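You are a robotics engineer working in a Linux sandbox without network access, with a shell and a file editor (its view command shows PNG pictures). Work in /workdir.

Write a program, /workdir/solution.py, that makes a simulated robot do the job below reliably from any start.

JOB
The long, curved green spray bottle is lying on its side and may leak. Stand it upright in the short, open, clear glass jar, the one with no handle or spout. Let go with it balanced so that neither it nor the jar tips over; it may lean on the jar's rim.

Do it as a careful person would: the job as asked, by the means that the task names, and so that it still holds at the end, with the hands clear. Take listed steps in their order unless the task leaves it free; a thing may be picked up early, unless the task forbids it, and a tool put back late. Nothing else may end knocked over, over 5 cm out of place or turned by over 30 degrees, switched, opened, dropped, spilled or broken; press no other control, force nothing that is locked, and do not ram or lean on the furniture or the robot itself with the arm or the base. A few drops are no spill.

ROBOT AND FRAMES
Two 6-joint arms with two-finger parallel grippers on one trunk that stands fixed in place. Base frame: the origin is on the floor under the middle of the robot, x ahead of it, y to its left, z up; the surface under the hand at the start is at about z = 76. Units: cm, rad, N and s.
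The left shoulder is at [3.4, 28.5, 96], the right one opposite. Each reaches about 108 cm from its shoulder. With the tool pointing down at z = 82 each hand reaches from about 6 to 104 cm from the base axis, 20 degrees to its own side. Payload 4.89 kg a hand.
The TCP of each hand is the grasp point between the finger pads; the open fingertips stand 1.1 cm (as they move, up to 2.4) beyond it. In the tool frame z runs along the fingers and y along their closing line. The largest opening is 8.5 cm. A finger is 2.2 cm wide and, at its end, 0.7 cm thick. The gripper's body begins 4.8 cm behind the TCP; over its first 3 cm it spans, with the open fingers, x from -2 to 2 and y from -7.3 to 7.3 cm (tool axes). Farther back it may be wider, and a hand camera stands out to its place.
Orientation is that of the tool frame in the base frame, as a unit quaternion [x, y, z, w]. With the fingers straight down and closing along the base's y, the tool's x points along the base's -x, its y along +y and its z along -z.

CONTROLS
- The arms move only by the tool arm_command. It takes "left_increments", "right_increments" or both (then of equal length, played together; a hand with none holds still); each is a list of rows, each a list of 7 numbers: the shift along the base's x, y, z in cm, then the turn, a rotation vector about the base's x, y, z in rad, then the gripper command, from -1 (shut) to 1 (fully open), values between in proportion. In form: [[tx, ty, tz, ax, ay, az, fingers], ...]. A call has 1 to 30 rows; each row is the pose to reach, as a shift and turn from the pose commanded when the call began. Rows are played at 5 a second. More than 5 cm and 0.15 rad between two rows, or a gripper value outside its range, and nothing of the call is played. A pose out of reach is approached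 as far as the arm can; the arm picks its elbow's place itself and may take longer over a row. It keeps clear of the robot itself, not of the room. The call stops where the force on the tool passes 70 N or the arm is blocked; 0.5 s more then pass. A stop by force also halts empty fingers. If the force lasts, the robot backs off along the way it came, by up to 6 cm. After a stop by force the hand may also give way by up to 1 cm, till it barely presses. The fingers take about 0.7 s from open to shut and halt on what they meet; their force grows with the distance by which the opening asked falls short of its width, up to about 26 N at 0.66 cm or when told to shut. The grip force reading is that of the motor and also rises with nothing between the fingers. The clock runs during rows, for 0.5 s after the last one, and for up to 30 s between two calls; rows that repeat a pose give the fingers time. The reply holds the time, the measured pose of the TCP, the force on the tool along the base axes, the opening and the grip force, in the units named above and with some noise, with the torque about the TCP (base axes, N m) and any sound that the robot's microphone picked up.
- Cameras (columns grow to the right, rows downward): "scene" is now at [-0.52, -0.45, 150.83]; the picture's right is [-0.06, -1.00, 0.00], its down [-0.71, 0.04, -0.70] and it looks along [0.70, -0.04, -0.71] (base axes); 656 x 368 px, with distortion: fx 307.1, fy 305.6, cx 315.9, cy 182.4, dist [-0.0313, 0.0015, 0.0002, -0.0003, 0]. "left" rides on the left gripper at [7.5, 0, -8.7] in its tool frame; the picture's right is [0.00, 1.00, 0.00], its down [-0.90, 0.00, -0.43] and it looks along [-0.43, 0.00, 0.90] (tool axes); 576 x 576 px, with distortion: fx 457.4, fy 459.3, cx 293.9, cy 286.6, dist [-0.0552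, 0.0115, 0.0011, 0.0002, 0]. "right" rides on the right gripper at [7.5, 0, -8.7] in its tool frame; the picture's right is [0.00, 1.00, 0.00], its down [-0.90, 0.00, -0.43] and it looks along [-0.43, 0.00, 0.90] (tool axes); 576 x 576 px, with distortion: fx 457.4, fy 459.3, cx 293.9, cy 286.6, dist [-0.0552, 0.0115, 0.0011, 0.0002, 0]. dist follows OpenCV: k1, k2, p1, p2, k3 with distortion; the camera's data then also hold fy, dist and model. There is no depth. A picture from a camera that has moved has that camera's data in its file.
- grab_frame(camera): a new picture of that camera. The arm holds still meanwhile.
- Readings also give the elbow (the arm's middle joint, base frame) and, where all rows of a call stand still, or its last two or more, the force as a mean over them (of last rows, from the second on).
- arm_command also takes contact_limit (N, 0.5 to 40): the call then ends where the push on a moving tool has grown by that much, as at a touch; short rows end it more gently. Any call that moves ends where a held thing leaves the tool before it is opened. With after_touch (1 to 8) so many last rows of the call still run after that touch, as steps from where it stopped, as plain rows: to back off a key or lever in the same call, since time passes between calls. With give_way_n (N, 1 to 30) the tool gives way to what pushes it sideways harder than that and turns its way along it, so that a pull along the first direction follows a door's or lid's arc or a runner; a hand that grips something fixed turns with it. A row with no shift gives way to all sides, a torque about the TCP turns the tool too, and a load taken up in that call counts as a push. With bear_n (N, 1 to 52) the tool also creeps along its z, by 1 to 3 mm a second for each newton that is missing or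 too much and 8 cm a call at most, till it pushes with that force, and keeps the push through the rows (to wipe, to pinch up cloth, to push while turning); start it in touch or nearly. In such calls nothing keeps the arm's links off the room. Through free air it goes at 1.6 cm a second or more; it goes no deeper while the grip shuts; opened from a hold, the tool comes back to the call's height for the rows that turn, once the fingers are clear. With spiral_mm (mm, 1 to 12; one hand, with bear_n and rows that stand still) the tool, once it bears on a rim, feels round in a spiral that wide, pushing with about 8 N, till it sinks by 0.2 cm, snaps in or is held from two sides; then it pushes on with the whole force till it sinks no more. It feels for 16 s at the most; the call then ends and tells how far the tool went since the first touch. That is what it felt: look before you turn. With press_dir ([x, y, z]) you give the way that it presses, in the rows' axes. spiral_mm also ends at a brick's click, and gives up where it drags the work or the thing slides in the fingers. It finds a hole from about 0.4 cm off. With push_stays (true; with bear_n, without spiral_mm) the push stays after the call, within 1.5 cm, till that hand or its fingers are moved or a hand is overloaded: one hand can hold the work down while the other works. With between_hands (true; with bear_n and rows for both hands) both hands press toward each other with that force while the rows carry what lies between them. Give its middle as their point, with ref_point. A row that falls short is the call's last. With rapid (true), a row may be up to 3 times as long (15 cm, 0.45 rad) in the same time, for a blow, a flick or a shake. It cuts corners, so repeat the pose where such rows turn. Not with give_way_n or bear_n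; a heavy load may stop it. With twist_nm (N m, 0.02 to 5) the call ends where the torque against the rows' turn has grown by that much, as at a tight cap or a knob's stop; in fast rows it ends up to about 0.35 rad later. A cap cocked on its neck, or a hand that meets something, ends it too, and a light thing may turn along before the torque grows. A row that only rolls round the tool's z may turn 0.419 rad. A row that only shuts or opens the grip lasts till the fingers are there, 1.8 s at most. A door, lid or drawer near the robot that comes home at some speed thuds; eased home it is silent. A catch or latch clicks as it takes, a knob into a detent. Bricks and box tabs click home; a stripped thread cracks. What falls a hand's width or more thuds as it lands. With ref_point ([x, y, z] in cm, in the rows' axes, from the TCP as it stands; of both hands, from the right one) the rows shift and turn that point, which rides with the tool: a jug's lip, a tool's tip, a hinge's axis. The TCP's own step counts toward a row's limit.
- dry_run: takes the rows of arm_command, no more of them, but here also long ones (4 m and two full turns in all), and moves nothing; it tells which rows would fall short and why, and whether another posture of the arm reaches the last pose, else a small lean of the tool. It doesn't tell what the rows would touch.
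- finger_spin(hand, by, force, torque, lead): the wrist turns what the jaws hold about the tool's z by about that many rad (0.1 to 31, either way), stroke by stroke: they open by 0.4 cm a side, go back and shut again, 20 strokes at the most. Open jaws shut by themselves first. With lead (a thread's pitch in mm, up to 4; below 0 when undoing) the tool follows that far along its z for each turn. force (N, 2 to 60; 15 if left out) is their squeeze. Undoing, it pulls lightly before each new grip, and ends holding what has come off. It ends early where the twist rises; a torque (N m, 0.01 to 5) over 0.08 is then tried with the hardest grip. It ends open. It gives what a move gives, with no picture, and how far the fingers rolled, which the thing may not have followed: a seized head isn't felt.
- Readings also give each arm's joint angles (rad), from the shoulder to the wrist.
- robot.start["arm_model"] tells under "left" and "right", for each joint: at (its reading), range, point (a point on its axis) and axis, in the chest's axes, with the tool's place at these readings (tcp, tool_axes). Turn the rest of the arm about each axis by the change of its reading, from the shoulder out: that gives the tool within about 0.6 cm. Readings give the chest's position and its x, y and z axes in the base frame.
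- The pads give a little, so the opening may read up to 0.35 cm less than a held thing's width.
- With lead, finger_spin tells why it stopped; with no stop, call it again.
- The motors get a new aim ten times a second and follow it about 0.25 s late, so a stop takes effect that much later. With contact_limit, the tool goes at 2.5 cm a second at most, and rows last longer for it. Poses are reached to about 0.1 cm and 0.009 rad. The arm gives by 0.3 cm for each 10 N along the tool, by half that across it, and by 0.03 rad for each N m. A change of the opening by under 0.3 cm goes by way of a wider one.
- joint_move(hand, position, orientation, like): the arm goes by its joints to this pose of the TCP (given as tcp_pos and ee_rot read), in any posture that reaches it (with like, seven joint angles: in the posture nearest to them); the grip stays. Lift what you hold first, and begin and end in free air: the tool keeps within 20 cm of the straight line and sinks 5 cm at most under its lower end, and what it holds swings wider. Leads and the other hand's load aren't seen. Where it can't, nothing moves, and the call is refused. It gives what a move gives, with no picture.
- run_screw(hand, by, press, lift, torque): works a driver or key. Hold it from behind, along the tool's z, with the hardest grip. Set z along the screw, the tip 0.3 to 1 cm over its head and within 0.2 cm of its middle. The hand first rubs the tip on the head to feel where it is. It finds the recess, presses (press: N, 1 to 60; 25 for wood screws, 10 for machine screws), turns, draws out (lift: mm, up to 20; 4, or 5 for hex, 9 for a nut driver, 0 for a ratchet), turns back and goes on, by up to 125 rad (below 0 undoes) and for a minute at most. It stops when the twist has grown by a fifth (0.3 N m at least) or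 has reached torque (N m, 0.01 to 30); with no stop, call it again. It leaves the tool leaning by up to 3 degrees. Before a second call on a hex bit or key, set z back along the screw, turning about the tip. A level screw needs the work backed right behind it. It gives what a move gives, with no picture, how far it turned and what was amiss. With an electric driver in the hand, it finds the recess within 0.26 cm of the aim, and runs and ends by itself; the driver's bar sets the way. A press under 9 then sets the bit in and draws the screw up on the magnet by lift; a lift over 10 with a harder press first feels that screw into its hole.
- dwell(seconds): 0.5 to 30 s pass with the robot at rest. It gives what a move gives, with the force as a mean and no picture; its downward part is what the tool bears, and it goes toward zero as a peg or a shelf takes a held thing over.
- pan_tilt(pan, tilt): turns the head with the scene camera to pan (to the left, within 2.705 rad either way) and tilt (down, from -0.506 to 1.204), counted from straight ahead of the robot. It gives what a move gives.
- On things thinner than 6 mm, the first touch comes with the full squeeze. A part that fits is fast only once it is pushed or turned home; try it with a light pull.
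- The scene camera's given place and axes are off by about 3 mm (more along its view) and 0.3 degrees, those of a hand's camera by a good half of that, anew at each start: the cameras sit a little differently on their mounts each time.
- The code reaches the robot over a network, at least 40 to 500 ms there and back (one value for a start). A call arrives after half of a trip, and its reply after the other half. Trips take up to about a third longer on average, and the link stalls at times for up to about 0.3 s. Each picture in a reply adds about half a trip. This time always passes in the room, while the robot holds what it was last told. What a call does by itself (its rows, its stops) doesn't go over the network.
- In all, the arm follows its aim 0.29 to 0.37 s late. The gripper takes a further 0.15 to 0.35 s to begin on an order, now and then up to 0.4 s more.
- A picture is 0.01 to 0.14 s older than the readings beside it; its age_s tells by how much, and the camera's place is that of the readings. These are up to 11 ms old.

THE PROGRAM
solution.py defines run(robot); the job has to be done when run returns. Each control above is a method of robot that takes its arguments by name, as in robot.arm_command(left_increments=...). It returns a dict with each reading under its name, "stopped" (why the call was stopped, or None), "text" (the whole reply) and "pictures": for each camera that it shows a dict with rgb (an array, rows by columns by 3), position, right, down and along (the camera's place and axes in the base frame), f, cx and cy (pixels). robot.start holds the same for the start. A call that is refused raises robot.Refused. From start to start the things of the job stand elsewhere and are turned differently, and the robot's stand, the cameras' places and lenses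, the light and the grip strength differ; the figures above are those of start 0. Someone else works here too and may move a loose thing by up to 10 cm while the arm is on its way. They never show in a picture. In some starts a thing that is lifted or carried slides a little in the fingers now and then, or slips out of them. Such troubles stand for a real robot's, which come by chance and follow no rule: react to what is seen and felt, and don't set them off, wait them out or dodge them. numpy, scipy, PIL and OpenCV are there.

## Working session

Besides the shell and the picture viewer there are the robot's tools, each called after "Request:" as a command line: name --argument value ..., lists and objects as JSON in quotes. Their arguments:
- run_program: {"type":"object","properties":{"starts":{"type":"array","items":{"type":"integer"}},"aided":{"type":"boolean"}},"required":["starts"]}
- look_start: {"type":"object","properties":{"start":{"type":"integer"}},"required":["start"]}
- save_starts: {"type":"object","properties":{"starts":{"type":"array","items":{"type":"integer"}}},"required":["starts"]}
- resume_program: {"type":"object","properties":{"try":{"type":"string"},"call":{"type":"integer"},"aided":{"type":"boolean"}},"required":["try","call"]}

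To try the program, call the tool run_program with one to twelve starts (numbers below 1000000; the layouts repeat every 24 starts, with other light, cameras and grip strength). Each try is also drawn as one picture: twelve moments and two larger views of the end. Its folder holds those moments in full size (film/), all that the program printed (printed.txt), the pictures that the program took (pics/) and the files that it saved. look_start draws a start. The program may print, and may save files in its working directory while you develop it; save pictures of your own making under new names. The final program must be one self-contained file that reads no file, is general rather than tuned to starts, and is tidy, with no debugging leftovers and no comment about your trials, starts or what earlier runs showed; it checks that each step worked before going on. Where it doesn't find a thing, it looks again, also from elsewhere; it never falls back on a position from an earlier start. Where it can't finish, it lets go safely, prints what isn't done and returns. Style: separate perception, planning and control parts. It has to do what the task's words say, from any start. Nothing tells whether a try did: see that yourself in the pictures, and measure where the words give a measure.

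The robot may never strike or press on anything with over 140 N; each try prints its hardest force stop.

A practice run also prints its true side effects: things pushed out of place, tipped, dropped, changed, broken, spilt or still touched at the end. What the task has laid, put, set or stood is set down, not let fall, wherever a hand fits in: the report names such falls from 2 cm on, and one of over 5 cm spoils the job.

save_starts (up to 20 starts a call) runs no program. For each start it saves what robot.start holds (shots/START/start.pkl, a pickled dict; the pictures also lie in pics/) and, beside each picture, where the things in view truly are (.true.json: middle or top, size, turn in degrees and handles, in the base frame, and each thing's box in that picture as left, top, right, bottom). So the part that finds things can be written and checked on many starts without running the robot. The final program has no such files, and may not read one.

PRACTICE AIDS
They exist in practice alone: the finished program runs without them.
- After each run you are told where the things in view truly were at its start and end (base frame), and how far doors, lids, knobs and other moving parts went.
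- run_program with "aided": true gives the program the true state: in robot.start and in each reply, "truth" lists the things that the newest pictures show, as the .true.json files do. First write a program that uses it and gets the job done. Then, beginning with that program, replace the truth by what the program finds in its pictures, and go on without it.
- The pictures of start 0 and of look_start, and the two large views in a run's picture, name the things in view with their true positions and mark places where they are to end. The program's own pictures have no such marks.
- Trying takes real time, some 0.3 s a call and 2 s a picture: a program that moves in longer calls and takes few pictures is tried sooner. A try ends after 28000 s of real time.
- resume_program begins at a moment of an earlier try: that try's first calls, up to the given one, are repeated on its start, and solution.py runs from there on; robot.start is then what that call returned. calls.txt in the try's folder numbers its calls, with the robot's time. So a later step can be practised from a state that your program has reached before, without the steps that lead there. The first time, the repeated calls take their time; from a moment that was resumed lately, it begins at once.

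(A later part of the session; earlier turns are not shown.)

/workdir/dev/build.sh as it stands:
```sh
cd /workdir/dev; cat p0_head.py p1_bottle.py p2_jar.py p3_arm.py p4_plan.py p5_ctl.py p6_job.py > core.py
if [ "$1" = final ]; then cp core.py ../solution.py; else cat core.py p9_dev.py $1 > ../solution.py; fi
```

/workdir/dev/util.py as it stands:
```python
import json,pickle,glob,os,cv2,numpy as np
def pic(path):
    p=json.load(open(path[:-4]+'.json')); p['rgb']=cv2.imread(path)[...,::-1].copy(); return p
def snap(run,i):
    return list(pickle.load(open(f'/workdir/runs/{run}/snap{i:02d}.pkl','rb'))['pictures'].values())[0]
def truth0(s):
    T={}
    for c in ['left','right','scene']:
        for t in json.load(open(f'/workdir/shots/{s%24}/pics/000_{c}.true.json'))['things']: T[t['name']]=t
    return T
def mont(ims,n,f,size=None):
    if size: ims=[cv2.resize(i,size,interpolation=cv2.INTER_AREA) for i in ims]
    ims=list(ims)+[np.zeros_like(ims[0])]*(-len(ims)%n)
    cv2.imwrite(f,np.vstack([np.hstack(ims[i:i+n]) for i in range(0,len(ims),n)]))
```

```bash
cd /workdir/dev && cat p4_plan.py && cat p2_jar.py
```

```text
# ---- Where the hand cameras look from. Each post is an eye and a target.

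def survey_posts(hand):
    mirror = np.array([1, SIDE[hand], 1])
    return [(mirror * [*eye, TABLE_Z + 46], mirror * [*target, TABLE_Z + 8])
            for eye, target in (((68, 20), (98, 4)), ((66, 34), (95, 34)), ((48, 20), (72, 12)))]


def jar_posts(hand, jar):
    return [(jar + [-before, beside * SIDE[hand], 33], jar + 8 * UP)
            for before, beside in ((24, 24), (30, 23), (14, 28), (20, 28))]


# ---- Taking the bottle and standing it in the jar. A hold is the bottle's pose in the tool.

NECK = 17.0                                     # grip height: slim and clear of the trigger
GRASP_TILTS = rad([28, 22, 34, 16, 10])         # of the fingers toward the bottle's foot
LIFT = 13.0                                     # of the lying bottle, before it is turned
CARRY_Z = JAR_RIM_Z + 4.0                       # of the foot of the upright bottle
USUAL_HEADING = rad(6)                          # of the fingers at the jar, from straight ahead
RUN_IN = 36.0                                   # it is turned upright this far before the jar


def grasp_pose(bottle, tilt, twist):
    """Fingers across the neck, leaning toward the foot, with their tips just off the table."""
    footward = turn(twist * UP) @ unit(bottle[:3, :3] @ (spine(NECK - 1.5) - spine(NECK + 1.5)))
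    down = unit(across(-UP, footward))
    along = np.cos(tilt) * down + np.sin(tilt) * footward
    x_axis = unit(across(footward, along))
    neck = apply(bottle, spine(NECK))
    lowest_z = TABLE_Z + 0.25 + 2.4 * abs(along[2]) + 1.1 * abs(x_axis[2])
    depth = max(0.4, (lowest_z - neck[2]) / abs(along[2]))
    return pose(np.c_[x_axis, np.cross(along, x_axis), along], neck - depth * along)


def upright_pose(hold, jar, heading, before=0.0, foot_z=CARRY_Z):
    """Tool pose that has the bottle ready for the jar, so far before it on a heading."""
    tool = inv(hold @ PLUMB)
    facing = turn((heading - swing(UP, AHEAD, tool[:3, 2])) * UP)
    return pose(facing, [*(jar - before * level(heading))[:2], foot_z]) @ tool


def plan_heading(model, hold, jar):
    """The heading nearest to the usual one on which an arm can serve the jar, or None."""
    for heading in USUAL_HEADING + rad(sorted(range(-30, 31, 3), key=abs)):
        postures = [model.solve(upright_pose(hold, jar, heading, *station))
                    for station in ((RUN_IN, CARRY_Z), (-0.5, CARRY_Z), (-0.5, JAR_FLOOR_Z - 1))]
        if all(q is not None and lowest(model.balls(q)[0]) > OVER_LOW_THINGS for q in postures):
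            return heading
    return None


def plan_grasp(model, bottle, jar):
    """A tool pose in which an arm can take the bottle and then serve the jar, or None."""
    for tilt in GRASP_TILTS:
        for twist in rad([0, 4, -4, 8, -8]):
            tool = grasp_pose(bottle, tilt, twist)
            if (all(model.solve(shifted(tool, rise * UP)) is not None for rise in (0, LIFT + 1))
                    and plan_heading(model, inv(tool) @ bottle, jar) is not None):
                return tool
    return None


def run_in_space(model, tool, hold, jar, heading):
    """Balls that the held bottle fills now, and that it and its arm fill on the way to the jar."""
    tools = [upright_pose(hold, jar, heading, before) for before in np.linspace(0, RUN_IN, 8)]
    heights = np.arange(0, BOTTLE_LENGTH, 4.0)
    bottles = [np.c_[apply(frame @ hold, spine(heights)), np.full_like(heights, 3.5)]
               for frame in [tool] + tools]
    return bottles + [np.vstack(model.balls(q)) for q in map(model.solve, tools) if q is not None]


def farthest_along(model, tool, shift):
    """A tool pose shifted as far toward that shift as the arm reaches."""
    poses = (shifted(tool, share * shift) for share in np.linspace(1, 0, 13))
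    return next((goal for goal in poses if model.solve(goal) is not None), tool)


def swivel_pose(tool):
    """Over the same place with the fingers straight down: here a held bottle can be turned
    to any side, nozzle high, clear of the table."""
    axis = unit(np.cross(tool[:3, 2], -UP))
    return pose(turn(axis * angle_between(tool[:3, 2], -UP)) @ tool[:3, :3],
                [*tool[:2, 3], TABLE_Z + 23])


# ---- The jar. Its thick glass neck shows from above as a light grey ring.

JAR_RIM_Z, JAR_FLOOR_Z = TABLE_Z + 11.3, TABLE_Z + 0.7
RING_Z, RING_RADIUS, RING_WIDTH = TABLE_Z + 10.9, 3.85, 0.36

# The bottle's lower part is slanted. It passes the jar's mouth with this frame upright.
PLUMB = pose(turn(rad(9) * LEFT), [-0.02, 0, -0.3])

Ring = namedtuple("Ring", "centre score")


def ring_scores(view, plane, cell):
    """For each point of a level grid: how well a ring around it has both its edges.
    The ring is paler than a dark background and darker than a bright one."""
    pixels, paleness = view.project(plane), np.log(view.rgb.min(-1) + 15)
    plan, glass = sample(paleness, pixels), np.percentile(paleness, 95) - 0.48
    contrast = np.clip((glass - cv2.GaussianBlur(plan, (0, 0), 0.5 / cell)) / 0.2, -1, 1)
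    dy, dx = np.gradient(cv2.GaussianBlur(plan, (0, 0), 0.1 / cell), cell)
    strength, direction = np.hypot(dx, dy), np.arctan2(dy, dx)
    strength = strength / (strength + 0.15) * contrast * view.contains(pixels)

    half = int((RING_RADIUS + 4 * RING_WIDTH) / cell)
    y, x = np.mgrid[-half:half + 1, -half:half + 1] * cell
    beyond, bearing = (np.hypot(x, y) - RING_RADIUS) / RING_WIDTH, np.arctan2(y, x)
    slope = -beyond * np.exp(-beyond ** 2 / 2)
    edges = [sum(cv2.filter2D(strength * wave(order * direction), -1, edge * wave(order * bearing))
                 for order in (1, 3) for wave in (np.cos, np.sin)) / (2 * np.abs(edge).sum())
             for edge in (np.maximum(slope, 0), np.minimum(slope, 0))]
    return np.minimum(*edges)


def find_rings(views, around, reach, count=2):
    """The best places for the jar's mouth within reach (x, y) of a point, best first.
    A place is scored by the views that show it best, as others may have it hidden."""
    cell = 0.1 if max(reach) < 20 else 0.16
    x, y = np.meshgrid(*(np.arange(-r - 5, r + 5, cell) + c for r, c in zip(reach, around)))
    plane = np.stack([x, y, np.full_like(x, RING_Z)], -1)
    scores = np.sort([ring_scores(view, plane, cell) for view in views], 0)[-3:].mean(0)
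    rings = []
    for _ in range(count):
        best = np.unravel_index(np.argmax(scores), scores.shape)
        rings.append(Ring(np.array([x[best], y[best], JAR_RIM_Z]), scores[best]))
        scores[np.hypot(x - x[best], y - y[best]) < 3.0] = -1
    return rings


def find_jar_near(views, around):
    """The middle of the jar's mouth at or near its last known place, or None.
    A faint ring will do at that place; anywhere else it has to stand out."""
    best, second, *_ = rings = find_rings(views, around, (14, 14), 4)
    for ring in rings:
        if norm(ring.centre - around) < 1.5 and ring.score > max(0.13, 0.7 * best.score):
            return ring.centre
    return best.centre if best.score > max(0.23, 1.3 * second.score) else None


def stands_in(bottle, jar):
    at_rim = apply(bottle, spine(JAR_RIM_Z - JAR_FLOOR_Z))
    return (angle_between(bottle[:3, 2], UP) < rad(25) and norm((at_rim - jar)[:2]) < 2.5
            and -1.5 < bottle[2, 3] - JAR_FLOOR_Z < 3.5)


def find_standing_bottle(views, jar):
    """The bottle, if it is seen standing in the jar, whichever way it leans; else None."""
    leans = [rad(angle) * level(way) for angle, count in ((0, 1), (7, 6), (14, 12))
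             for way in np.linspace(0, 2 * np.pi, count, endpoint=False)]
    fit = best_fit(views, [
        turn_about(lean, jar - 5 * UP) @ pose(turn(yaw * UP), [*jar[:2], JAR_FLOOR_Z]) @ inv(PLUMB)
        for lean in leans for yaw in rad(np.arange(0, 360, 30))])
    return fit if np.mean(fit.support) > 0.45 and stands_in(fit.pose, jar) else None
```

```bash
cd /workdir/dev && cat p0_head.py p1_bottle.py && cat p9_dev.py e3.py tr.sh && ls ../runs | tail -30
```

```text
"""Stand the green spray bottle upright in the clear glass jar.

One hand takes the lying bottle by its neck, turns it upright and lowers it into the jar
until it feels the floor. The other hand's camera watches the jar and the held bottle.

Parts: geometry, perception, planning, control. Units: cm, rad, N; poses are 4 x 4 matrices.
"""
from collections import namedtuple
from functools import cached_property
from itertools import chain

import cv2
import numpy as np
from scipy.spatial.transform import Rotation

inv = np.linalg.inv
norm = np.linalg.norm
rad = np.radians

AHEAD, LEFT, UP = np.eye(3)
TABLE_Z = 76.0


# ======================================================================================
# Geometry
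# ======================================================================================

def unit(v):
    v = np.asarray(v, float)
    return v / np.maximum(norm(v, axis=-1, keepdims=True), 1e-9)


def pose(rotation, position):
    out = np.eye(4)
    out[:3, :3], out[:3, 3] = rotation, position
    return out


def turn(vector):
    return cv2.Rodrigues(np.asarray(vector, float))[0]


def turn_between(start, end):
    """Rotation vector, in the base's axes, that turns one pose's axes into the other's."""
    return Rotation.from_matrix(end[:3, :3] @ start[:3, :3].T).as_rotvec()


def turn_about(vector, point):
    rotation = turn(vector)
    return pose(rotation, point - rotation @ point)


def shifted(frame, shift):
    return pose(frame[:3, :3], frame[:3, 3] + shift)


def apply(frame, points):
    return np.asarray(points, float) @ frame[:3, :3].T + frame[:3, 3]


def level(angle):
    """Level unit vectors at these angles from straight ahead."""
    return np.stack([np.cos(angle), np.sin(angle), np.zeros_like(angle)], -1)


def across(v, axis):
    """The part of v at right angles to a unit axis."""
    return v - axis * (axis @ v)


def swing(axis, u, v):
    """Angle about a unit axis that takes u toward v."""
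    u, v = across(u, axis), across(v, axis)
    return np.arctan2(axis @ np.cross(u, v), u @ v)


def angle_between(u, v):
    return np.arccos(np.clip(unit(u) @ unit(v), -1, 1))


# ======================================================================================
# Perception
# ======================================================================================

class View:
    """One picture with its camera."""

    def __init__(self, picture):
        self.rgb = cv2.GaussianBlur(np.asarray(picture["rgb"], np.float32), (0, 0), 0.7)
        self.eye = np.asarray(picture["position"], float)
        self.axes = np.c_[picture["right"], picture["down"], picture["along"]]
        self.focal = np.array([picture["f"], picture.get("fy", picture["f"])])
        self.centre = np.array([picture["cx"], picture["cy"]])
        self.dist = picture.get("dist", np.zeros(5))

    def project(self, points):
        local = (points - self.eye) @ self.axes
        depth = np.maximum(local[..., 2], 0.5)
        x, y = np.clip(local[..., 0] / depth, -3, 3), np.clip(local[..., 1] / depth, -3, 3)
        r2 = np.minimum(x * x + y * y, 2.5)
        k1, k2, p1, p2, k3 = self.dist
        gain = 1 + r2 * (k1 + r2 * (k2 + r2 * k3))
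        u = x * gain + 2 * p1 * x * y + p2 * (r2 + 2 * x * x)
        v = y * gain + 2 * p2 * x * y + p1 * (r2 + 2 * y * y)
        return np.stack([u, v], -1) * self.focal + self.centre

    def contains(self, pixels):
        return np.all((pixels > 2) & (pixels < np.array(self.rgb.shape[1::-1]) - 3), -1)

    @cached_property
    def teal(self):
        """0 to 1: how much each pixel has the bottle's bluish green."""
        r, g, b = np.moveaxis(self.rgb, -1, 0)
        tint = np.minimum(b - r, 4 * (g - b)) / (g + 12)
        return np.clip((tint - 0.04) / 0.3, 0, 1)


def sample(image, pixels):
    """Image values at sub-pixel places (rows x columns x 2); zero outside the picture."""
    return cv2.remap(image, pixels.astype(np.float32), None, cv2.INTER_LINEAR)


# ---- The bottle. Its frame: origin in the middle of its foot, z toward the nozzle,
# ---- x toward the belly and the trigger, y out of the label.

# Round sections: height, offset toward the belly, radius.
SECTIONS = np.array([
    [0.5, 0.00, 2.36], [2, 0.07, 2.39], [4, 0.39, 2.40], [6, 0.97, 2.40], [8, 1.51, 2.38],
    [10, 1.90, 2.26], [12, 2.15, 2.00], [13, 2.15, 1.86], [14, 2.10, 1.70], [15, 1.99, 1.52],
    [16, 1.86, 1.38], [17, 1.73, 1.31], [18, 1.60, 1.29], [19, 1.43, 1.27], [20, 1.19, 1.27],
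    [21, 0.86, 1.34], [22, 0.61, 1.41], [24, 0.48, 1.60], [26, 0.40, 1.55], [28, 0.64, 1.56],
    [29, 0.78, 1.45], [30, 0.96, 1.21], [31, 1.21, 0.83], [32, 1.56, 0.62]])
BOTTLE_LENGTH = 32.6
LABEL_TOP, LABEL_SPAN = 6.7, rad(62)
LYING_HEIGHT, LYING_SLOPE = 1.8, 0.042      # of the middle of a lying bottle; nozzle down

LYING_SPREAD = (0.02, 0.3, 0.1, 3.0, 0.1, 3.0)
FREE_SPREAD = (0.3, 0.3, 0.2, 3.0, 3.0, 3.0)

Sighting = namedtuple("Sighting", "pose support")


def spine(height):
    """Middle of the bottle's section at this height."""
    offset = np.interp(height, SECTIONS[:, 0], SECTIONS[:, 1])
    return np.stack([offset, np.zeros_like(offset), height], -1)


def girth(height):
    return np.interp(height, SECTIONS[:, 0], SECTIONS[:, 2])


def side_outline(eye):
    """Points and outward normals where sight lines graze the bottle's green sides."""
    h = np.arange(1.0, 32.1, 0.5)
    sight, radius = eye - spine(h), girth(h)
    slant, flare = (spine(h + 0.5) - spine(h - 0.5))[:, 0], girth(h + 0.5) - girth(h - 0.5)
    a, b = sight[:, 0] - slant * sight[:, 2], sight[:, 1]
    cosine = (radius + flare * sight[:, 2]) / np.hypot(a, b)
    for side in (-1, 1):
        out = level(np.arctan2(b, a) + side * np.arccos(np.clip(cosine, -1, 1)))
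        on_label = (h < LABEL_TOP + 0.5) & (out[:, 1] > np.cos(LABEL_SPAN + rad(18)))
        keep = (np.abs(cosine) < 0.9) & ~on_label
        normals = out - np.outer(slant * out[:, 0] + flare, UP)
        yield (spine(h) + radius[:, None] * out)[keep], unit(normals)[keep]


def end_outline(eye):
    """The same for the green's edges across the bottle: foot, nozzle and top of the label."""
    for height, radius, way, count in ((0.08, 2.18, -1, 32), (32.45, 0.45, 1, 10),
                                       (LABEL_TOP, girth(LABEL_TOP), -1, 48)):
        out = level(np.linspace(0, 2 * np.pi, count, endpoint=False))
        points = spine(height) + radius * out
        sight = unit(eye - points)
        facing = np.sum(sight * out, 1)
        if height == LABEL_TOP:
            keep = (out[:, 1] > np.cos(LABEL_SPAN - rad(10))) & (facing > 0.15)
        else:
            keep = facing * sight[:, 2] * way < 0
        normals = unit(np.cross(sight, np.cross(UP, out)))
        yield points[keep], (normals * np.sign(normals[:, 2:]) * way)[keep]


def bottle_outline(view, bottle):
    """The outline that a view should show: its points, their pixels and pixel normals."""
    eye = apply(inv(bottle), view.eye)
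    points, normals = map(np.vstack, zip(*side_outline(eye), *end_outline(eye)))
    outside, points = apply(bottle, points + 0.1 * normals), apply(bottle, points)
    pixels = view.project(points)
    seen = view.contains(pixels)
    return points[seen], pixels[seen], unit(view.project(outside) - pixels)[seen]


def edge_offsets(view, bottle, reach):
    """How far (cm) the green's true edge lies outside each outline point, looking within
    reach; with that edge's strength and the offset's rates with a turn and shift."""
    points, pixels, normals = bottle_outline(view, bottle)
    if not len(points):
        return np.zeros(0), np.zeros(0), np.zeros((0, 6))
    scale = view.focal[0] / np.maximum((points - view.eye) @ view.axes[:, 2], 3)
    width = int(reach * np.median(scale)) + 5
    steps = np.arange(-width, width + 0.1, 0.5)
    profile = sample(view.teal, pixels[:, None] + steps[:, None] * normals[:, None])
    fall = cv2.filter2D(profile, -1, np.array([[1, 2, 3, 3, 2, 0, -2, -3, -3, -2, -1]]) / 11)
    best = np.argmax(fall * (1 - 0.5 * (steps / width) ** 2), 1)
    strength = np.clip(fall[np.arange(len(best)), best] * 4 - 0.6, 0, 1)
    push = normals @ view.axes[:, :2].T @ bottle[:3, :3]
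    lever = apply(inv(bottle), points) - UP * BOTTLE_LENGTH / 2
    return steps[best] / scale, strength, np.c_[np.cross(lever, push), push]


def fit_bottle(views, guess, spread):
    """Fit the bottle's outline to the views. spread tells how far the guess may be off in
    its turn about, and the shift of its middle along, its own three axes."""
    middle = UP * BOTTLE_LENGTH / 2
    stiffness = np.diag((0.3 / np.asarray(spread)) ** 2)
    bottle, moved = guess, np.zeros(6)
    for reach in (1.5, 1.5, 1.0, 1.0, 0.6, 0.6, 0.4, 0.3, 0.3, 0.3):
        offsets, strength, rates = map(
            np.concatenate, zip(*(edge_offsets(view, bottle, reach) for view in views)))
        weighted = rates.T * strength / (1 + (offsets / (0.4 * reach)) ** 2) ** 2
        step = np.linalg.solve(weighted @ rates + stiffness,
                               weighted @ offsets - stiffness @ moved)
        moved += step
        bottle = bottle @ shifted(turn_about(step[:3], middle), step[3:])
    return Sighting(bottle, [outline_support(view, bottle) for view in views])


def outline_support(view, bottle):
    """Share of the expected outline at which the view does show an edge of green."""
    offsets, strength, _ = edge_offsets(view, bottle, 0.4)
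    pixel = norm(apply(bottle, spine(16.0)) - view.eye) / view.focal[0]
    return np.sum(strength * (np.abs(offsets) < 0.2 + 1.3 * pixel)) / max(len(offsets), 40)


def lying_pose(middle, heading, label_up):
    length = unit(level(heading) - LYING_SLOPE * UP)
    label = unit(across(UP if label_up else -UP, length))
    frame = pose(np.c_[np.cross(label, length), label, length], np.zeros(3))
    return shifted(frame, middle - apply(frame, [1.0, 0.0, BOTTLE_LENGTH / 2]))


def lying_template(heading, label_up, cell):
    """Plan view of a lying bottle: positive on its green, negative just around it."""
    half = int(20 / cell)
    body, green = np.zeros((2, 2 * half + 1, 2 * half + 1), np.uint8)
    bottle = lying_pose(np.zeros(3), heading, label_up)
    for h in np.arange(2.0, 32.1, 0.5):
        centre = np.round((apply(bottle, spine(h))[:2] / cell + half) * 16).astype(int)
        for image in (body, green) if h > LABEL_TOP + 2 else (body,):
            cv2.circle(image, centre.tolist(), int(16 * (girth(h) / cell - 0.5)), 1, -1, shift=4)
    around = cv2.dilate(body, np.ones((9, 9))) - cv2.dilate(body, np.ones((3, 3)))
    return (green / green.sum() - around / around.sum()).astype(np.float32)


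def find_lying_bottle(view, cell=0.5):
    """Search the whole table in one view. Gives a Sighting or None."""
    x, y = np.meshgrid(np.arange(0, 145, cell), np.arange(-105, 105, cell))
    plane = np.stack([x, y, np.full_like(x, TABLE_Z + LYING_HEIGHT)], -1)
    plan = sample(view.teal, view.project(plane))
    matches = []
    for label_up in (True, False):
        for heading in rad(np.arange(0, 360, 5)):
            template = lying_template(heading, label_up, cell)
            _, score, _, corner = cv2.minMaxLoc(cv2.matchTemplate(plan, template, cv2.TM_CCORR))
            column, row = np.add(corner, len(template) // 2)
            matches.append((score, lying_pose(plane[row, column], heading, label_up)))
    matches.sort(key=lambda match: -match[0])
    fits = [fit_bottle([view], guess, LYING_SPREAD) for score, guess in matches[:5] if score > 0.3]
    best = max(fits, key=lambda fit: fit.support[0], default=None)
    return best if best and best.support[0] > 0.5 else None


def refind_lying_bottle(view, guess):
    """The bottle, if a view shows it lying about as expected; else None."""
    fit = fit_bottle([view], guess, LYING_SPREAD)
    return fit if fit.support[0] > 0.55 else None


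def green_match(view, bottle):
    """Coarse agreement of a pose with a view: green inside its outline, none outside."""
    points, pixels, normals = bottle_outline(view, bottle)
    if not len(points):
        return 0.0
    scale = view.focal[0] / norm(points - view.eye, axis=1, keepdims=True)
    depths = np.array([-0.9, -0.6, -0.3, 0.3, 0.6, 0.9])
    profile = sample(view.teal, pixels[:, None] + depths[:, None] * (scale * normals)[:, None])
    return np.sum(profile @ -np.sign(depths)) / 3 / max(len(points), 40)


def best_fit(views, guesses):
    """Fit the few guesses that agree most with the views, and give the best result."""
    ranked = sorted(guesses, key=lambda bottle: -sum(green_match(view, bottle) for view in views))
    fits = [fit_bottle(views, bottle, FREE_SPREAD) for bottle in guesses[:1] + ranked[:4]]
    return max(fits, key=lambda fit: sum(fit.support))


def find_held_bottle(views, tool, guess):
    """The held bottle, which may have slid along the pads or swung between them, or None."""
    pinch = apply(tool, [0, 0, 1.0])
    fit = best_fit(views, [guess] + [
        turn_about(angle * tool[:3, 1], pinch) @ shifted(guess, -slide * guess[:3, 2])
        for angle in rad(np.arange(-40, 41, 5)) for slide in np.arange(-4.5, 7.6, 1.5)])
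    return fit if min(fit.support) > 0.4 else None


# ---- DEV LOGGING
import pickle, time as _time
np.set_printoptions(precision=2, suppress=True, linewidth=200)
_run = run
class _Spy:
    def __init__(s, r):
        s.r = r; s.start = r.start; s.Refused = r.Refused; s.log = []; s.f = open('trace.txt', 'w'); s.last = r.start; s.T = {}
    def note(s, *a):
        print(*a, file=s.f, flush=True)
    def __getattr__(s, name):
        def call(**k):
            o = getattr(s.r, name)(**k)
            if name == 'grab_frame':
                p = dict(o['pictures'][k['camera']]); p['truth'] = o.get('truth'); p['cam'] = k['camera']; p['rgb'] = cv2.imencode('.png', p['rgb'])[1]
                p['read'] = {a: b for a, b in s.last.items() if a not in ('pictures', 'text', 'truth')}; s.log.append(p)
                s.T = {t['name']: t for t in o.get('truth') or []}
                s.note(f'  pic{len(s.log) - 1}', k['camera'], p['position'], *[(n[:5], t['centre'], t.get('yaw'), t.get('tilt')) for n, t in s.T.items() if n in ('glass jar', 'spray bottle')])
            else:
                s.last = o
                h = 'left' if 'left_increments' in k else 'right'
                s.note(o['time'], name[:5], h[0], len(k.get(h + '_increments', [])), o[h + '_tcp_pos'], 'F', o[h + '_ft_force'], 'T', o[h + '_torque'], 'w', o[h + '_gripper_width'], o['stopped'] or '', *[l for l in o['text'].split('\n') if 'sound' in l or 'heard' in l])
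            return o
        return call
def run(robot):
    spy = _Spy(robot); G = globals()
    import builtins
    def _print(*a, **k):
        builtins.print(*a, **k)
        if not k: spy.note('>>>', *a)
    G['print'] = _print
    def wrap(name, show):
        f = G[name]
        def g(*a, **k):
            o = f(*a, **k); spy.note('   ', name, show(o, *a)); return o
        G[name] = g
    def sb(o, *a):
        if o is None: return None
        spy.log[-1]['fit'] = o.pose
        c = apply(o.pose, [0.55, 0, 16.3]); t = spy.T.get('spray bottle')
        return f"c {c} z {o.pose[:3, 2]} foot {(o.pose @ PLUMB)[:3, 3]} sup {np.array(o.support)}" + (f" ERR {c - t['centre']}" if t else '')
    def sh(o, views, tool, *a):
        if o is None: return None
        H = inv(o.pose) @ tool
        return sb(o) + f" pinch {apply(H, [0, 0, 1])} tilt {np.degrees(np.arcsin(-H[2, 2])):.1f}"
    wrap('find_lying_bottle', sb); wrap('find_held_bottle', sh)
    for n in ('find_standing_bottle', 'refind_lying_bottle'):
        if n in G: wrap(n, sb)
    wrap('find_rings', lambda o, *a: ' '.join(f'{r.centre[:2]} {r.score:.2f}' for r in o))
    try:
        _run(spy)
    finally:
        pickle.dump(spy.log, open('log.pkl', 'wb'))

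def _run(robot):
    st = pickle.load(open('/workdir/shots/20/start.pkl','rb')) if 'arm_model' not in robot.start else robot.start
    robot.start = {**st, **robot.start}
    b = Body(robot); b.opening['right'] = 0.0
    T0 = b.tool('right')
    def F():
        b.wait(1.5); return np.r_[b.readings['right_ft_force'], b.readings['right_torque']]
    def tr():
        b.look('left'); return [(t['centre'], t['yaw'], t['tilt']) for t in (robot.T['spray bottle'], robot.T['glass jar'])]
    F0 = F(); print(T0[:3,3], F0)
    for dz in (4, 5, 6, 7, 8, 8.8, 9.4):
        free = b.feel('right', shifted(T0, [*D, -dz]), 0.2, 12.0)
        f = F() - F0
        print(dz, free, b.tool('right')[:3,3] - T0[:3,3], f, tr())
        if norm(f[:3]) > 24: break
    b.grip('right', 8.5, 12); print(tr())
    back = -T0[:3,2]
    b.move('right', shifted(b.tool('right'), 8*back), 1.0); b.wait(3); print(tr())
D = (0, 0)
# tr.sh RUN from to : compact trace
sed -n "$2,$3p" /workdir/runs/$1/trace.txt | sed -e "s/('glass'[^)]*)//" -e 's/arm_c //' -e 's/: the force on the tool changed.*/ TOUCH/' -e 's/; the commanded pose.*//' -e 's/  */ /g' -e "s/'spray', //" -e 's/, /,/g' | cut -c1-210
005_start20
005_start26
005_start29
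005_start4
005_start44
005_start5
005_start6
005_start8
006_start0
007_start0
008_start1
008_start2
008_start5
008_start9
009_start2
010_start2
011_start9
012_start20
012_start26
012_start33
012_start57
013_start20
014_start10
014_start11
014_start3
014_start4
014_start44
014_start6
014_start7
014_start8
```

```bash
cd /workdir/dev && cat p3_arm.py; cat sm.py show.py ed.py; ls ../runs/014_start44 ../runs/013_start20
```

```text
# ======================================================================================
# Planning
# ======================================================================================

HANDS = ("left", "right")
OTHER = {"left": "right", "right": "left"}
SIDE = {"left": 1.0, "right": -1.0}

OVER_LOW_THINGS = TABLE_Z + 10.0            # no link goes lower
OVER_TALL_THINGS = TABLE_Z + 29.0           # an empty hand travels and looks from above this

HAND_CAMERA = pose(turn(-rad(25.4) * LEFT) @ turn(np.pi / 2 * UP), [7.5, 0, -8.7])
HAND_BALLS = np.array([[0, 4.6, -0.5, 1.8], [0, -4.6, -0.5, 1.8], [0, 4, -6, 3.6],
                       [0, -4, -6, 3.6], [0, 0, -12, 4.6], [7.5, 0, -9.7, 3.2],
                       [-4.3, 0, -9.6, 2.5]])


class ArmModel:
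    """Kinematics of one arm, in its elbow-up posture."""

    def __init__(self, start, hand):
        model = start["arm_model"][hand]
        chest = pose(np.array(start["chest axes"]).T, start["chest position"])
        self.used = norm(model["axis"], axis=1) > 0.5
        self.zero = np.array(model["at"])[self.used]
        self.limits = np.array(model["range"])[self.used]
        self.points = apply(chest, model["point"])[self.used]
        self.axes = unit(np.array(model["axis"])[self.used] @ chest[:3, :3].T)
        tool = chest @ pose(np.array(model["tool_axes"]).T, model["tcp"])
        self.tool = pose(Rotation.from_matrix(tool[:3, :3]).as_matrix(), tool[:3, 3])

    def links(self, joints):
        frames = [np.eye(4)]
        for point, axis, angle in zip(self.points, self.axes, joints - self.zero):
            frames.append(frames[-1] @ turn_about(axis * angle, point))
        return frames[1:]

    def tool_pose(self, joints):
        return self.links(joints)[-1] @ self.tool

    def solve(self, goal):
        """Joint angles for a tool pose, or None if it is out of reach or near a limit."""
        base, shoulder, elbow, wrist = self.points[:4]
        lateral, hinge, along = self.axes[1], self.axes[4], self.tool[:3, 2]
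        hand_length = along @ (self.tool[:3, 3] - self.points[4])
        hub = self.tool[:3, 3] - hand_length * along

        offset, forward = lateral @ (hub - base), np.cross(lateral, UP)
        radial = across(goal[:3, 3] - hand_length * goal[:3, 2] - base, UP)
        if norm(radial) < abs(offset) + 8:
            return None
        yaw = swing(UP, offset * lateral + np.sqrt(radial @ radial - offset ** 2) * forward, radial)
        local = turn_about(-yaw * UP, base) @ goal
        if abs(lateral @ local[:3, 2]) > 0.93:
            return None

        new_hinge = unit(np.cross(lateral, local[:3, 2])) * np.sign(hinge @ np.cross(lateral, along))
        pitch = swing(lateral, hinge, new_hinge)
        pitched = turn(lateral * pitch)
        bend = swing(new_hinge, pitched @ along, local[:3, 2])
        bent = turn(new_hinge * bend) @ pitched
        roll = swing(bent @ self.axes[5], bent @ self.tool[:3, 0], local[:3, 0])

        upper, fore = across(elbow - shoulder, lateral), across(wrist - elbow, lateral)
        new_wrist = local[:3, 3] - hand_length * local[:3, 2] + pitched @ (wrist - hub)
        span = across(new_wrist - shoulder, lateral)
        cosine = (span @ span - upper @ upper - fore @ fore) / (2 * norm(upper) * norm(fore))
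        if abs(cosine) > np.cos(0.16):
            return None
        fold = np.arccos(cosine) - swing(lateral, upper, fore)
        lift = swing(lateral, upper + turn(lateral * fold) @ fore, span)

        joints = self.zero + [yaw * np.sign(self.axes[0] @ UP), lift, fold,
                              (pitch - lift - fold) * np.sign(self.axes[3] @ lateral), bend, roll]
        middle, half = self.limits.mean(1), np.ptp(self.limits, axis=1) / 2
        off_middle = (joints - middle + np.pi) % (2 * np.pi) - np.pi
        return middle + off_middle if np.all(np.abs(off_middle) < half - 0.02) else None

    def balls(self, joints):
        """Balls (x, y, z, radius) that cover the arm, and those that cover the hand."""
        frames = self.links(joints)
        _, shoulder, elbow, wrist, hinge, flange = map(apply, frames, self.points)
        lateral, tool = frames[0][:3, :3] @ self.axes[1], frames[-1] @ self.tool
        hub = hinge + across(flange - hinge, tool[:3, 2])
        chain = [shoulder, shoulder + across(elbow - shoulder, lateral), elbow, wrist, hinge, hub,
                 flange]
        arm = [np.linspace([*a, radius], [*b, radius], int(norm(b - a) / 5) + 2)
               for a, b, radius in zip(chain, chain[1:], (6.5, 7.5, 5.5, 6.5, 6.5, 5.0))]
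        return np.vstack(arm), np.c_[apply(tool, HAND_BALLS[:, :3]), HAND_BALLS[:, 3]]


def lowest(balls):
    return np.min(balls[:, 2] - balls[:, 3])


def gap(balls, others):
    apart = norm(balls[:, None, :3] - others[:, :3], axis=2)
    return np.min(apart - balls[:, None, 3] - others[:, 3])


def straight_path(start, goal, step=4.0, turn_step=0.1):
    shift, rotation = goal[:3, 3] - start[:3, 3], turn_between(start, goal)
    count = int(max(norm(shift) / step, norm(rotation) / turn_step)) + 1
    return [pose(turn(rotation * t) @ start[:3, :3], start[:3, 3] + shift * t)
            for t in np.arange(1, count + 1) / count]


def rest_pose(hand):
    return pose(turn(np.pi * LEFT), [42.0, 56.0 * SIDE[hand], TABLE_Z + 42.0])


# Of a posture: the hand's lowest and foremost points, the arm's lowest, the gap to obstacles.
Room = namedtuple("Room", "hand_z hand_x arm_z gap")


def is_free(room, ends=()):
    low = [end for end in ends if end.hand_z < OVER_TALL_THINGS + 1]
    as_an_end = (any(room.hand_z > end.hand_z - 1 for end in low)
                 and any(room.hand_x < end.hand_x + 6 for end in low))
    return ((room.hand_z > OVER_TALL_THINGS or as_an_end) and room.arm_z > OVER_LOW_THINGS
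            and room.gap > min([3.0] + [end.gap - 0.8 for end in ends]))


class MotionPlanner:
    """Plans for one arm, which keeps clear of the other arm and of any reserved balls."""

    def __init__(self, models, joints, hand, reserved):
        self.hand, self.model, self.joints = hand, models[hand], joints[hand]
        self.obstacles = np.vstack([*models[OTHER[hand]].balls(joints[OTHER[hand]]), *reserved])

    def room(self, joints):
        arm, hand = self.model.balls(joints)
        return Room(lowest(hand), hand[:, 0].max(), lowest(arm),
                    gap(np.vstack([arm, hand]), self.obstacles))

    def route(self, goal):
        """Tool poses that sweep the joints to the goal, or None. Where an end is not free,
        the way may be as low, as far ahead and as tight as that end."""
        end = self.model.solve(goal)
        if end is None or self.room(end).gap < 1.0:
            return None
        ends = [self.room(self.joints), self.room(end)]
        halfway = self.model.tool_pose((self.joints + end) / 2)
        detours = [shifted(halfway, [-back, 0, rise])
                   for rise in (0, 6, 13) for back in (0, 8, 16, 24)]
        vias = [self.model.solve(via) for via in detours + [rest_pose(self.hand)]]
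        for via in [[]] + [[q] for q in vias if q is not None]:
            legs = list(zip([self.joints, *via], [*via, end]))
            if all(is_free(self.room(q), ends) for a, b in legs for q in np.linspace(a, b, 14)):
                return [tool for a, b in legs for tool in self.sweep(a, b)][:-1] + [goal]
        return None

    def sweep(self, start, end):
        """Tool poses, one for each row, along an eased straight line between joint angles."""
        count = 2
        while True:
            t = np.linspace(0, 1, count + 1)
            eased = t - 0.7 * np.sin(2 * np.pi * t) / (2 * np.pi)
            tools = [self.model.tool_pose(start + (end - start) * share) for share in eased]
            load = max(max(norm(b[:3, 3] - a[:3, 3]) / 4.6, norm(turn_between(a, b)) / 0.14)
                       for a, b in zip(tools, tools[1:]))
            if load <= 1:
                return tools[1:]
            count = int(count * load) + 1

    def route_to_view(self, eye, target):
        """A route that points the hand camera at the target from the eye, or from as near
        to the eye as the arm gets. The picture may be turned any way."""
        inward = unit(across(self.model.points[0] - eye, UP))
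        for retreat in range(0, 25, 3):
            place = eye + retreat * inward
            along = unit(target - place)
            right = unit(across(LEFT, along))
            options = []
            for roll in rad(np.arange(0, 360, 15)):
                axes = turn(along * roll) @ np.c_[right, np.cross(along, right), along]
                goal = pose(axes, place) @ inv(HAND_CAMERA)
                joints = self.model.solve(goal)
                if joints is not None and is_free(self.room(joints)):
                    options.append((norm(joints - self.joints), goal))
            for _, goal in sorted(options, key=lambda option: option[0])[:4]:
                if route := self.route(goal):
                    return route
        return None
# sm.py PREFIX : one-line summary of each logged run
import sys,glob,re,pickle
for f in sorted(glob.glob(f'/workdir/runs/{sys.argv[1]}*/trace.txt')):
    t=open(f).read().split('\n'); L=pickle.load(open(f[:-9]+'log.pkl','rb'))
    seq=lambda n:[x for p in L for x in p['truth'] or [] if x['name']==n]
    B,J=seq('spray bottle'),seq('glass jar')
    rings=[re.findall(r'\] (-?\d\.\d\d)',l)[:2] for l in t if 'find_rings' in l]
    pin=[re.search(r'pinch \[(.*)\] tilt (.*)',l) for l in t if 'find_held' in l and 'None' not in l]
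    st=[l for l in t if 'find_standing' in l][-1]
    print(f.split('/')[3],'rings',' '.join('/'.join(x[2:] for x in r) for r in rings[:8]),'| pinch',' '.join(f"{float(m[1].split()[2]):.1f}@{float(m[2]):.0f}" for m in pin[:9]),'| end',(B[-1]['tilt'],J[-1]['tilt']) if B else '',re.sub(r' +',' ',re.sub(r'.*(z \[.*?\]).*(sup \[.*?\]).*',r'\1 \2',st)))
import sys
from core import *
from util import *
run=sys.argv[1]; L=pickle.load(open(f'../runs/{run}/log.pkl','rb')); ims=[]
for i in map(int,sys.argv[2:]):
    p=L[i]; p['rgb']=cv2.imdecode(p['rgb'],1); v=View(p); im=p['rgb'][...,::-1].copy()
    fit=p.get('fit')
    if fit is None and i+1<len(L) and L[i+1]['read']['time']==p['read']['time']: fit=L[i+1].get('fit')
    if fit is not None:
        for u in bottle_outline(v,fit)[1]: cv2.circle(im,tuple(u.round().astype(int)),1,(0,0,255),-1)
    if im.shape[0]!=576: im=cv2.copyMakeBorder(cv2.resize(im,(576,323)),0,253,0,0,0)
    cv2.putText(im,f"{i} {p['cam']}",(5,20),0,.7,(0,255,255),2); ims.append(im)
mont(ims,min(3,len(ims)),'../pics/a.png',(480,480))
def sub(f,a,b,n=1):
    s=open(f).read(); assert a in s,(f,a); open(f,'w').write(s.replace(a,b,n))
def between(f,a,z,b):
    s=open(f).read(); i=s.index(a); j=s.index(z,i) if z else len(s); open(f,'w').write(s[:i]+b+s[j:])
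../runs/013_start20:
calls.txt
film
film.png
log.pkl
pics
printed.txt
solution.py
trace.txt

../runs/014_start44:
calls.txt
film
film.png
log.pkl
pics
printed.txt
solution.py
trace.txt
```

```bash
cd /workdir/dev && cat ../runs/013_start20/printed.txt | cut -c1-260; sh tr.sh 014_start44 40 100
```

```text
[100.15  -4.82 104.44] [ 0.1   0.   -1.   -0.02  0.02  0.02]
4 True [-0.03  0.01 -3.87] [0.2  0.5  2.3  0.06 0.04 0.  ] [([101.0, -5.4, 98.5], 87.0, 90), ([101.6, -3.9, 81.7], 61.0, 1)]
5 True [-0.06  0.03 -4.81] [-1.3   0.6   5.2   0.17  0.07  0.01] [([101.0, -5.4, 97.6], 87.0, 90), ([101.6, -3.9, 81.7], 61.0, 1)]
6 True [-0.05  0.05 -5.76] [-1.2   2.2   7.6   0.44  0.05  0.02] [([101.0, -5.3, 96.6], 91.0, 89), ([101.6, -3.9, 81.7], 61.0, 1)]
7 True [ 0.04  0.03 -6.56] [-0.8   1.7  16.    0.47 -0.04  0.02] [([101.1, -5.4, 95.8], 93.0, 89), ([101.6, -3.9, 81.7], 61.0, 1)]
8 True [-0.04  0.13 -7.8 ] [ 1.1   5.1  15.5   1.06 -0.23 -0.01] [([101.0, -5.2, 94.6], 101.0, 87), ([101.5, -3.7, 81.8], 62.0, 3)]
8.8 True [ 0.02  0.04 -8.87] [ 1.3   5.8  15.8   1.03 -0.27 -0.02] [([101.0, -5.3, 93.5], 98.0, 87), ([101.4, -3.4, 81.9], 61.0, 5)]
9.4 True [ 0.03 -0.02 -9.38] [ 1.2   6.   17.    0.98 -0.27 -0.05] [([101.0, -5.4, 93.1], 97.0, 87), ([101.4, -3.6, 81.7], 67.0, 2)]
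[([100.8, -5.0, 93.6], 90.0, 88), ([101.6, -3.2, 81.9], 65.0, 3)]
[([100.3, -4.6, 93.8], 83.0, 90), ([101.5, -3.0, 81.9], 66.0, 5)]
80.1 r 24 [50.4,0.54,105.02] F [-0.5,-0.3,0.5] T [0.03,0.02,0.01] w 6.02 
 pic9 right [ 49.44 2.49 116.31] ([48.5,1.4,77.9],118.0,8) 
 find_lying_bottle c [48.43 1.44 77.75] z [ 0.48 -0.88 -0.05] foot [39.95 15.7 78.52] sup [0.93] ERR [-0.07 0.04 -0.15]
82.7 r 7 [50.09,0.84,87.77] F [-0.1,0.1,0.3] T [0.0,0.01,0.01] w 6.02 
 pic10 right [49.2 2.63 99.15] ([48.5,1.4,77.9],118.0,8) 
 refind_lying_bottle c [48.45 1.47 77.76] z [ 0.48 -0.88 -0.05] foot [40.03 15.77 78.56] sup [0.97] ERR [-0.05 0.07 -0.14]
83.8 r 1 [49.99,0.76,84.96] F [-0.2,0.6,-1.0] T [0.03,0.01,-0.01] w 6.02 
87.1 r 13 [50.11,0.96,78.89] F [-1.2,-0.6,0.6] T [0.0,-0.01,0.04] w 6.02 
 pic11 right [49.3 2.77 90.23] ([48.5,1.4,77.9],118.0,8) 
 refind_lying_bottle c [48.27 1.92 77.79] z [ 0.49 -0.87 -0.05] foot [39.63 16.08 78.58] sup [0.96] ERR [-0.23 0.52 -0.11]
90.7 r 9 [50.11,0.93,78.89] F [-0.3,-1.2,0.1] T [0.0,0.0,-0.03] w 3.1 
93.3 r 9 [50.07,0.97,91.82] F [-1.0,0.4,-0.4] T [-0.05,-0.01,-0.03] w 3.1 
95.4 r 7 [50.02,0.87,99.05] F [0.3,-0.1,-1.4] T [-0.02,-0.05,0.01] w 3.1 
98.5 r 12 [64.51,-8.89,98.95] F [-0.3,-0.8,-0.7] T [0.0,-0.04,0.03] w 2.97 
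102.1 r 14 [64.44,-8.78,109.67] F [0.3,-0.1,-0.6] T [0.02,0.03,0.0] w 2.97 
107.8 l 25 [84.52,11.88,116.15] F [0.7,-0.4,-1.2] T [0.02,-0.02,0.01] w 8.53 
 pic12 left [ 77.48 20.02 120.38] ([65.6,-9.4,107.7],74.0,90) 
 find_rings [101.64 -3.7 ] 0.32 [105.04 -10.6 ] 0.14 [112.04 -0.4 ] 0.13 [ 83.64 -22.4 ] 0.13
110.3 r 8 [86.36,-6.34,109.6] F [0.9,-0.1,-1.6] T [-0.01,0.01,-0.04] w 2.97 
 pic13 left [ 77.49 20.04 120.36] ([87.5,-6.9,107.6],73.0,91) 
 pic14 right [ 75.03 -5.02 107.24] ([87.5,-6.9,107.6],73.0,91) 
 find_held_bottle c [ 87.98 -6.82 107.52] z [-0.05 -0.21 0.98] foot [88.81 -3.92 91.19] sup [0.71 0.87] ERR [ 0.48 0.08 -0.08] pinch [ 1.43 0.69 17.81] tilt 30.4
 find_rings [101.64 -3.7 ] 0.32 [ 83.24 -22.3 ] 0.21 [ 99.94 -13.2 ] 0.15 [104.94 -10.6 ] 0.14
117.1 r 28 [100.23,-5.24,109.9] F [-0.3,0.0,-0.4] T [0.0,-0.01,-0.03] w 2.97 
 pic15 left [ 77.48 20.03 120.37] ([101.3,-5.8,107.9],83.0,89) 
 pic16 right [ 88.75 -4.14 108.01] ([101.3,-5.8,107.9],83.0,89) 
 find_held_bottle c [101.28 -5.78 108.01] z [-0.01 -0.17 0.99] foot [101.41 -3.53 91.55] sup [0.77 0.82] ERR [-0.02 0.02 0.11] pinch [ 1.36 0.33 17.57] tilt 30.9
 find_rings [101.64 -3.7 ] 0.25 [ 83.34 -22.3 ] 0.24 [106.94 -19. ] 0.14 [109.34 -11.8 ] 0.13
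122.9 r 23 [100.11,-5.15,104.1] F [-0.2,0.0,-0.8] T [0.01,0.01,-0.01] w 2.97 
 pic17 left [ 77.47 20.03 120.37] ([101.2,-5.8,102.1],78.0,90) 
 pic18 right [ 88.67 -4.19 102.02] ([101.2,-5.8,102.1],78.0,90) 
 find_held_bottle c [101.21 -5.69 102.14] z [-0.03 -0.15 0.99] foot [101.54 -3.75 85.64] sup [0.82 0.79] ERR [0.01 0.11 0.04] pinch [ 1.33 0.36 17.68] tilt 30.9
 find_rings [101.54 -3.6 ] 0.27 [ 83.34 -22.3 ] 0.22 [112.04 -0.4 ] 0.14 [106.94 -18.8 ] 0.14
125.9 r 17 [100.08,-4.99,100.74] F [-1.1,1.9,0.4] T [0.12,0.11,0.01] w 2.97 stopped in row 10 (right hand) TOUCH
 pic19 left [ 77.47 20.03 120.38] ([101.1,-5.6,98.8],79.0,90) 
 pic20 right [88.59 -4.04 98.69] ([101.1,-5.6,98.8],79.0,90) 
 find_held_bottle c [101.06 -5.5 98.72] z [-0.02 -0.15 0.99] foot [101.29 -3.57 82.22] sup [0.79 0.84] ERR [-0.04 0.1 -0.08] pinch [ 1.33 0.28 17.73] tilt 30.8
130.1 r 25 [99.91,-4.95,99.24] F [-1.5,1.1,7.3] T [0.11,0.18,0.03] w 2.97 stopped in row 16 (right hand) TOUCH
 pic21 left [ 77.44 20.03 120.39] ([101.0,-5.5,97.3],76.0,90) 
 pic22 right [88.51 -4. 97.01] ([101.0,-5.5,97.3],76.0,90) 
 find_held_bottle c [100.9 -5.41 97.26] z [-0.04 -0.15 0.99] foot [101.47 -3.44 80.78] sup [0.78 0.82] ERR [-0.1 0.09 -0.04] pinch [ 1.29 0.25 17.71] tilt 31.0
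134.0 r 17 [100.01,-5.0,97.91] F [-1.0,2.0,6.0] T [0.41,0.11,0.07] w 2.97 stopped in row 14 (right hand) TOUCH
 pic23 left [ 77.45 20.03 120.39] ([101.1,-5.5,96.0],89.0,88) 
 pic24 right [88.6 -4.03 95.52] ([101.1,-5.5,96.0],89.0,88) 
 find_held_bottle c [101.01 -5.4 95.88] z [-0.01 -0.2 0.98] foot [100.99 -2.61 79.51] sup [0.77 0.79] ERR [-0.09 0.1 -0.12] pinch [ 1.32 0.29 17.74] tilt 28.1
141.7 r 15 [99.97,-5.01,98.11] F [1.4,-0.5,0.0] T [0.03,-0.01,-0.01] w 8.5 
144.2 r 9 [93.05,-5.97,101.07] F [0.4,-0.8,-0.3] T [0.04,0.0,-0.01] w 8.5 
146.3 r 7 [78.89,-7.92,112.3] F [0.6,0.6,-1.1] T [-0.02,0.01,0.02] w 8.5 
147.9 dwell r 0 [78.9,-7.91,112.31] F [-0.1,0.3,0.7] T [0.01,0.01,0.02] w 8.5 
 pic25 left [ 77.47 20.03 120.37] ([95.7,-8.6,95.0],44.0,83) 
 pic26 right [ 67.51 -6.98 109.92] ([95.7,-8.6,95.0],44.0,83) 
 find_standing_bottle None
>>> Setback: the bottle is not seen standing in the jar
150.0 l 4 [75.68,14.38,115.48] F [-0.5,-0.1,-0.9] T [0.04,0.0,-0.01] w 8.53 
 pic27 left [ 67.88 19.95 121.98] ([95.7,-8.6,95.0],44.0,83) 
154.1 r 16 [76.31,-18.85,114.1] F [0.2,-0.1,-0.4] T [0.02,-0.02,0.01] w 8.5 
 pic28 right [ 67.88 -19.93 122.05] ([95.7,-8.6,95.0],44.0,83) 
 find_rings [101.28 -3.52] 0.21 [74.88 5.6 ] 0.11
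159.2 r 20 [41.91,-56.06,118.03] F [0.3,-0.5,-0.6] T [-0.02,-0.04,-0.01] w 8.5 
160.8 l 4 [84.35,12.42,115.98] F [0.3,0.1,0.1] T [0.03,0.04,0.01] w 8.53 
 pic29 left [ 77.3 20.51 120.28] ([95.7,-8.6,95.0],44.0,83) 
```

View /workdir/runs/013_start20/film.png

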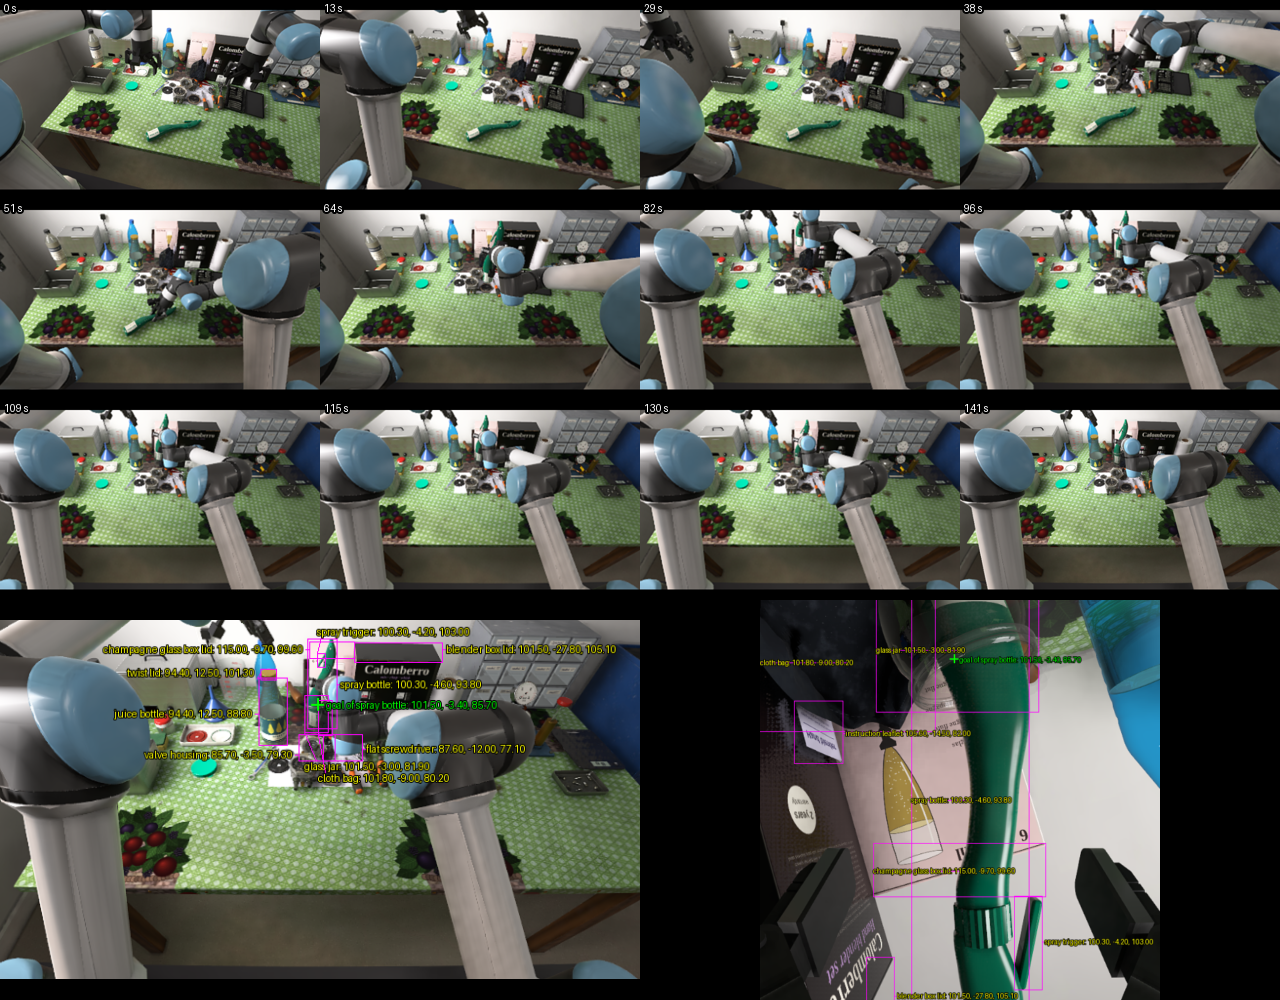

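```bash
cd /workdir/dev && sed -i 's/^D = .*/D = (-0.3, 0.9)/' e3.py && sh build.sh e3.py
```

```text
(no output)
```

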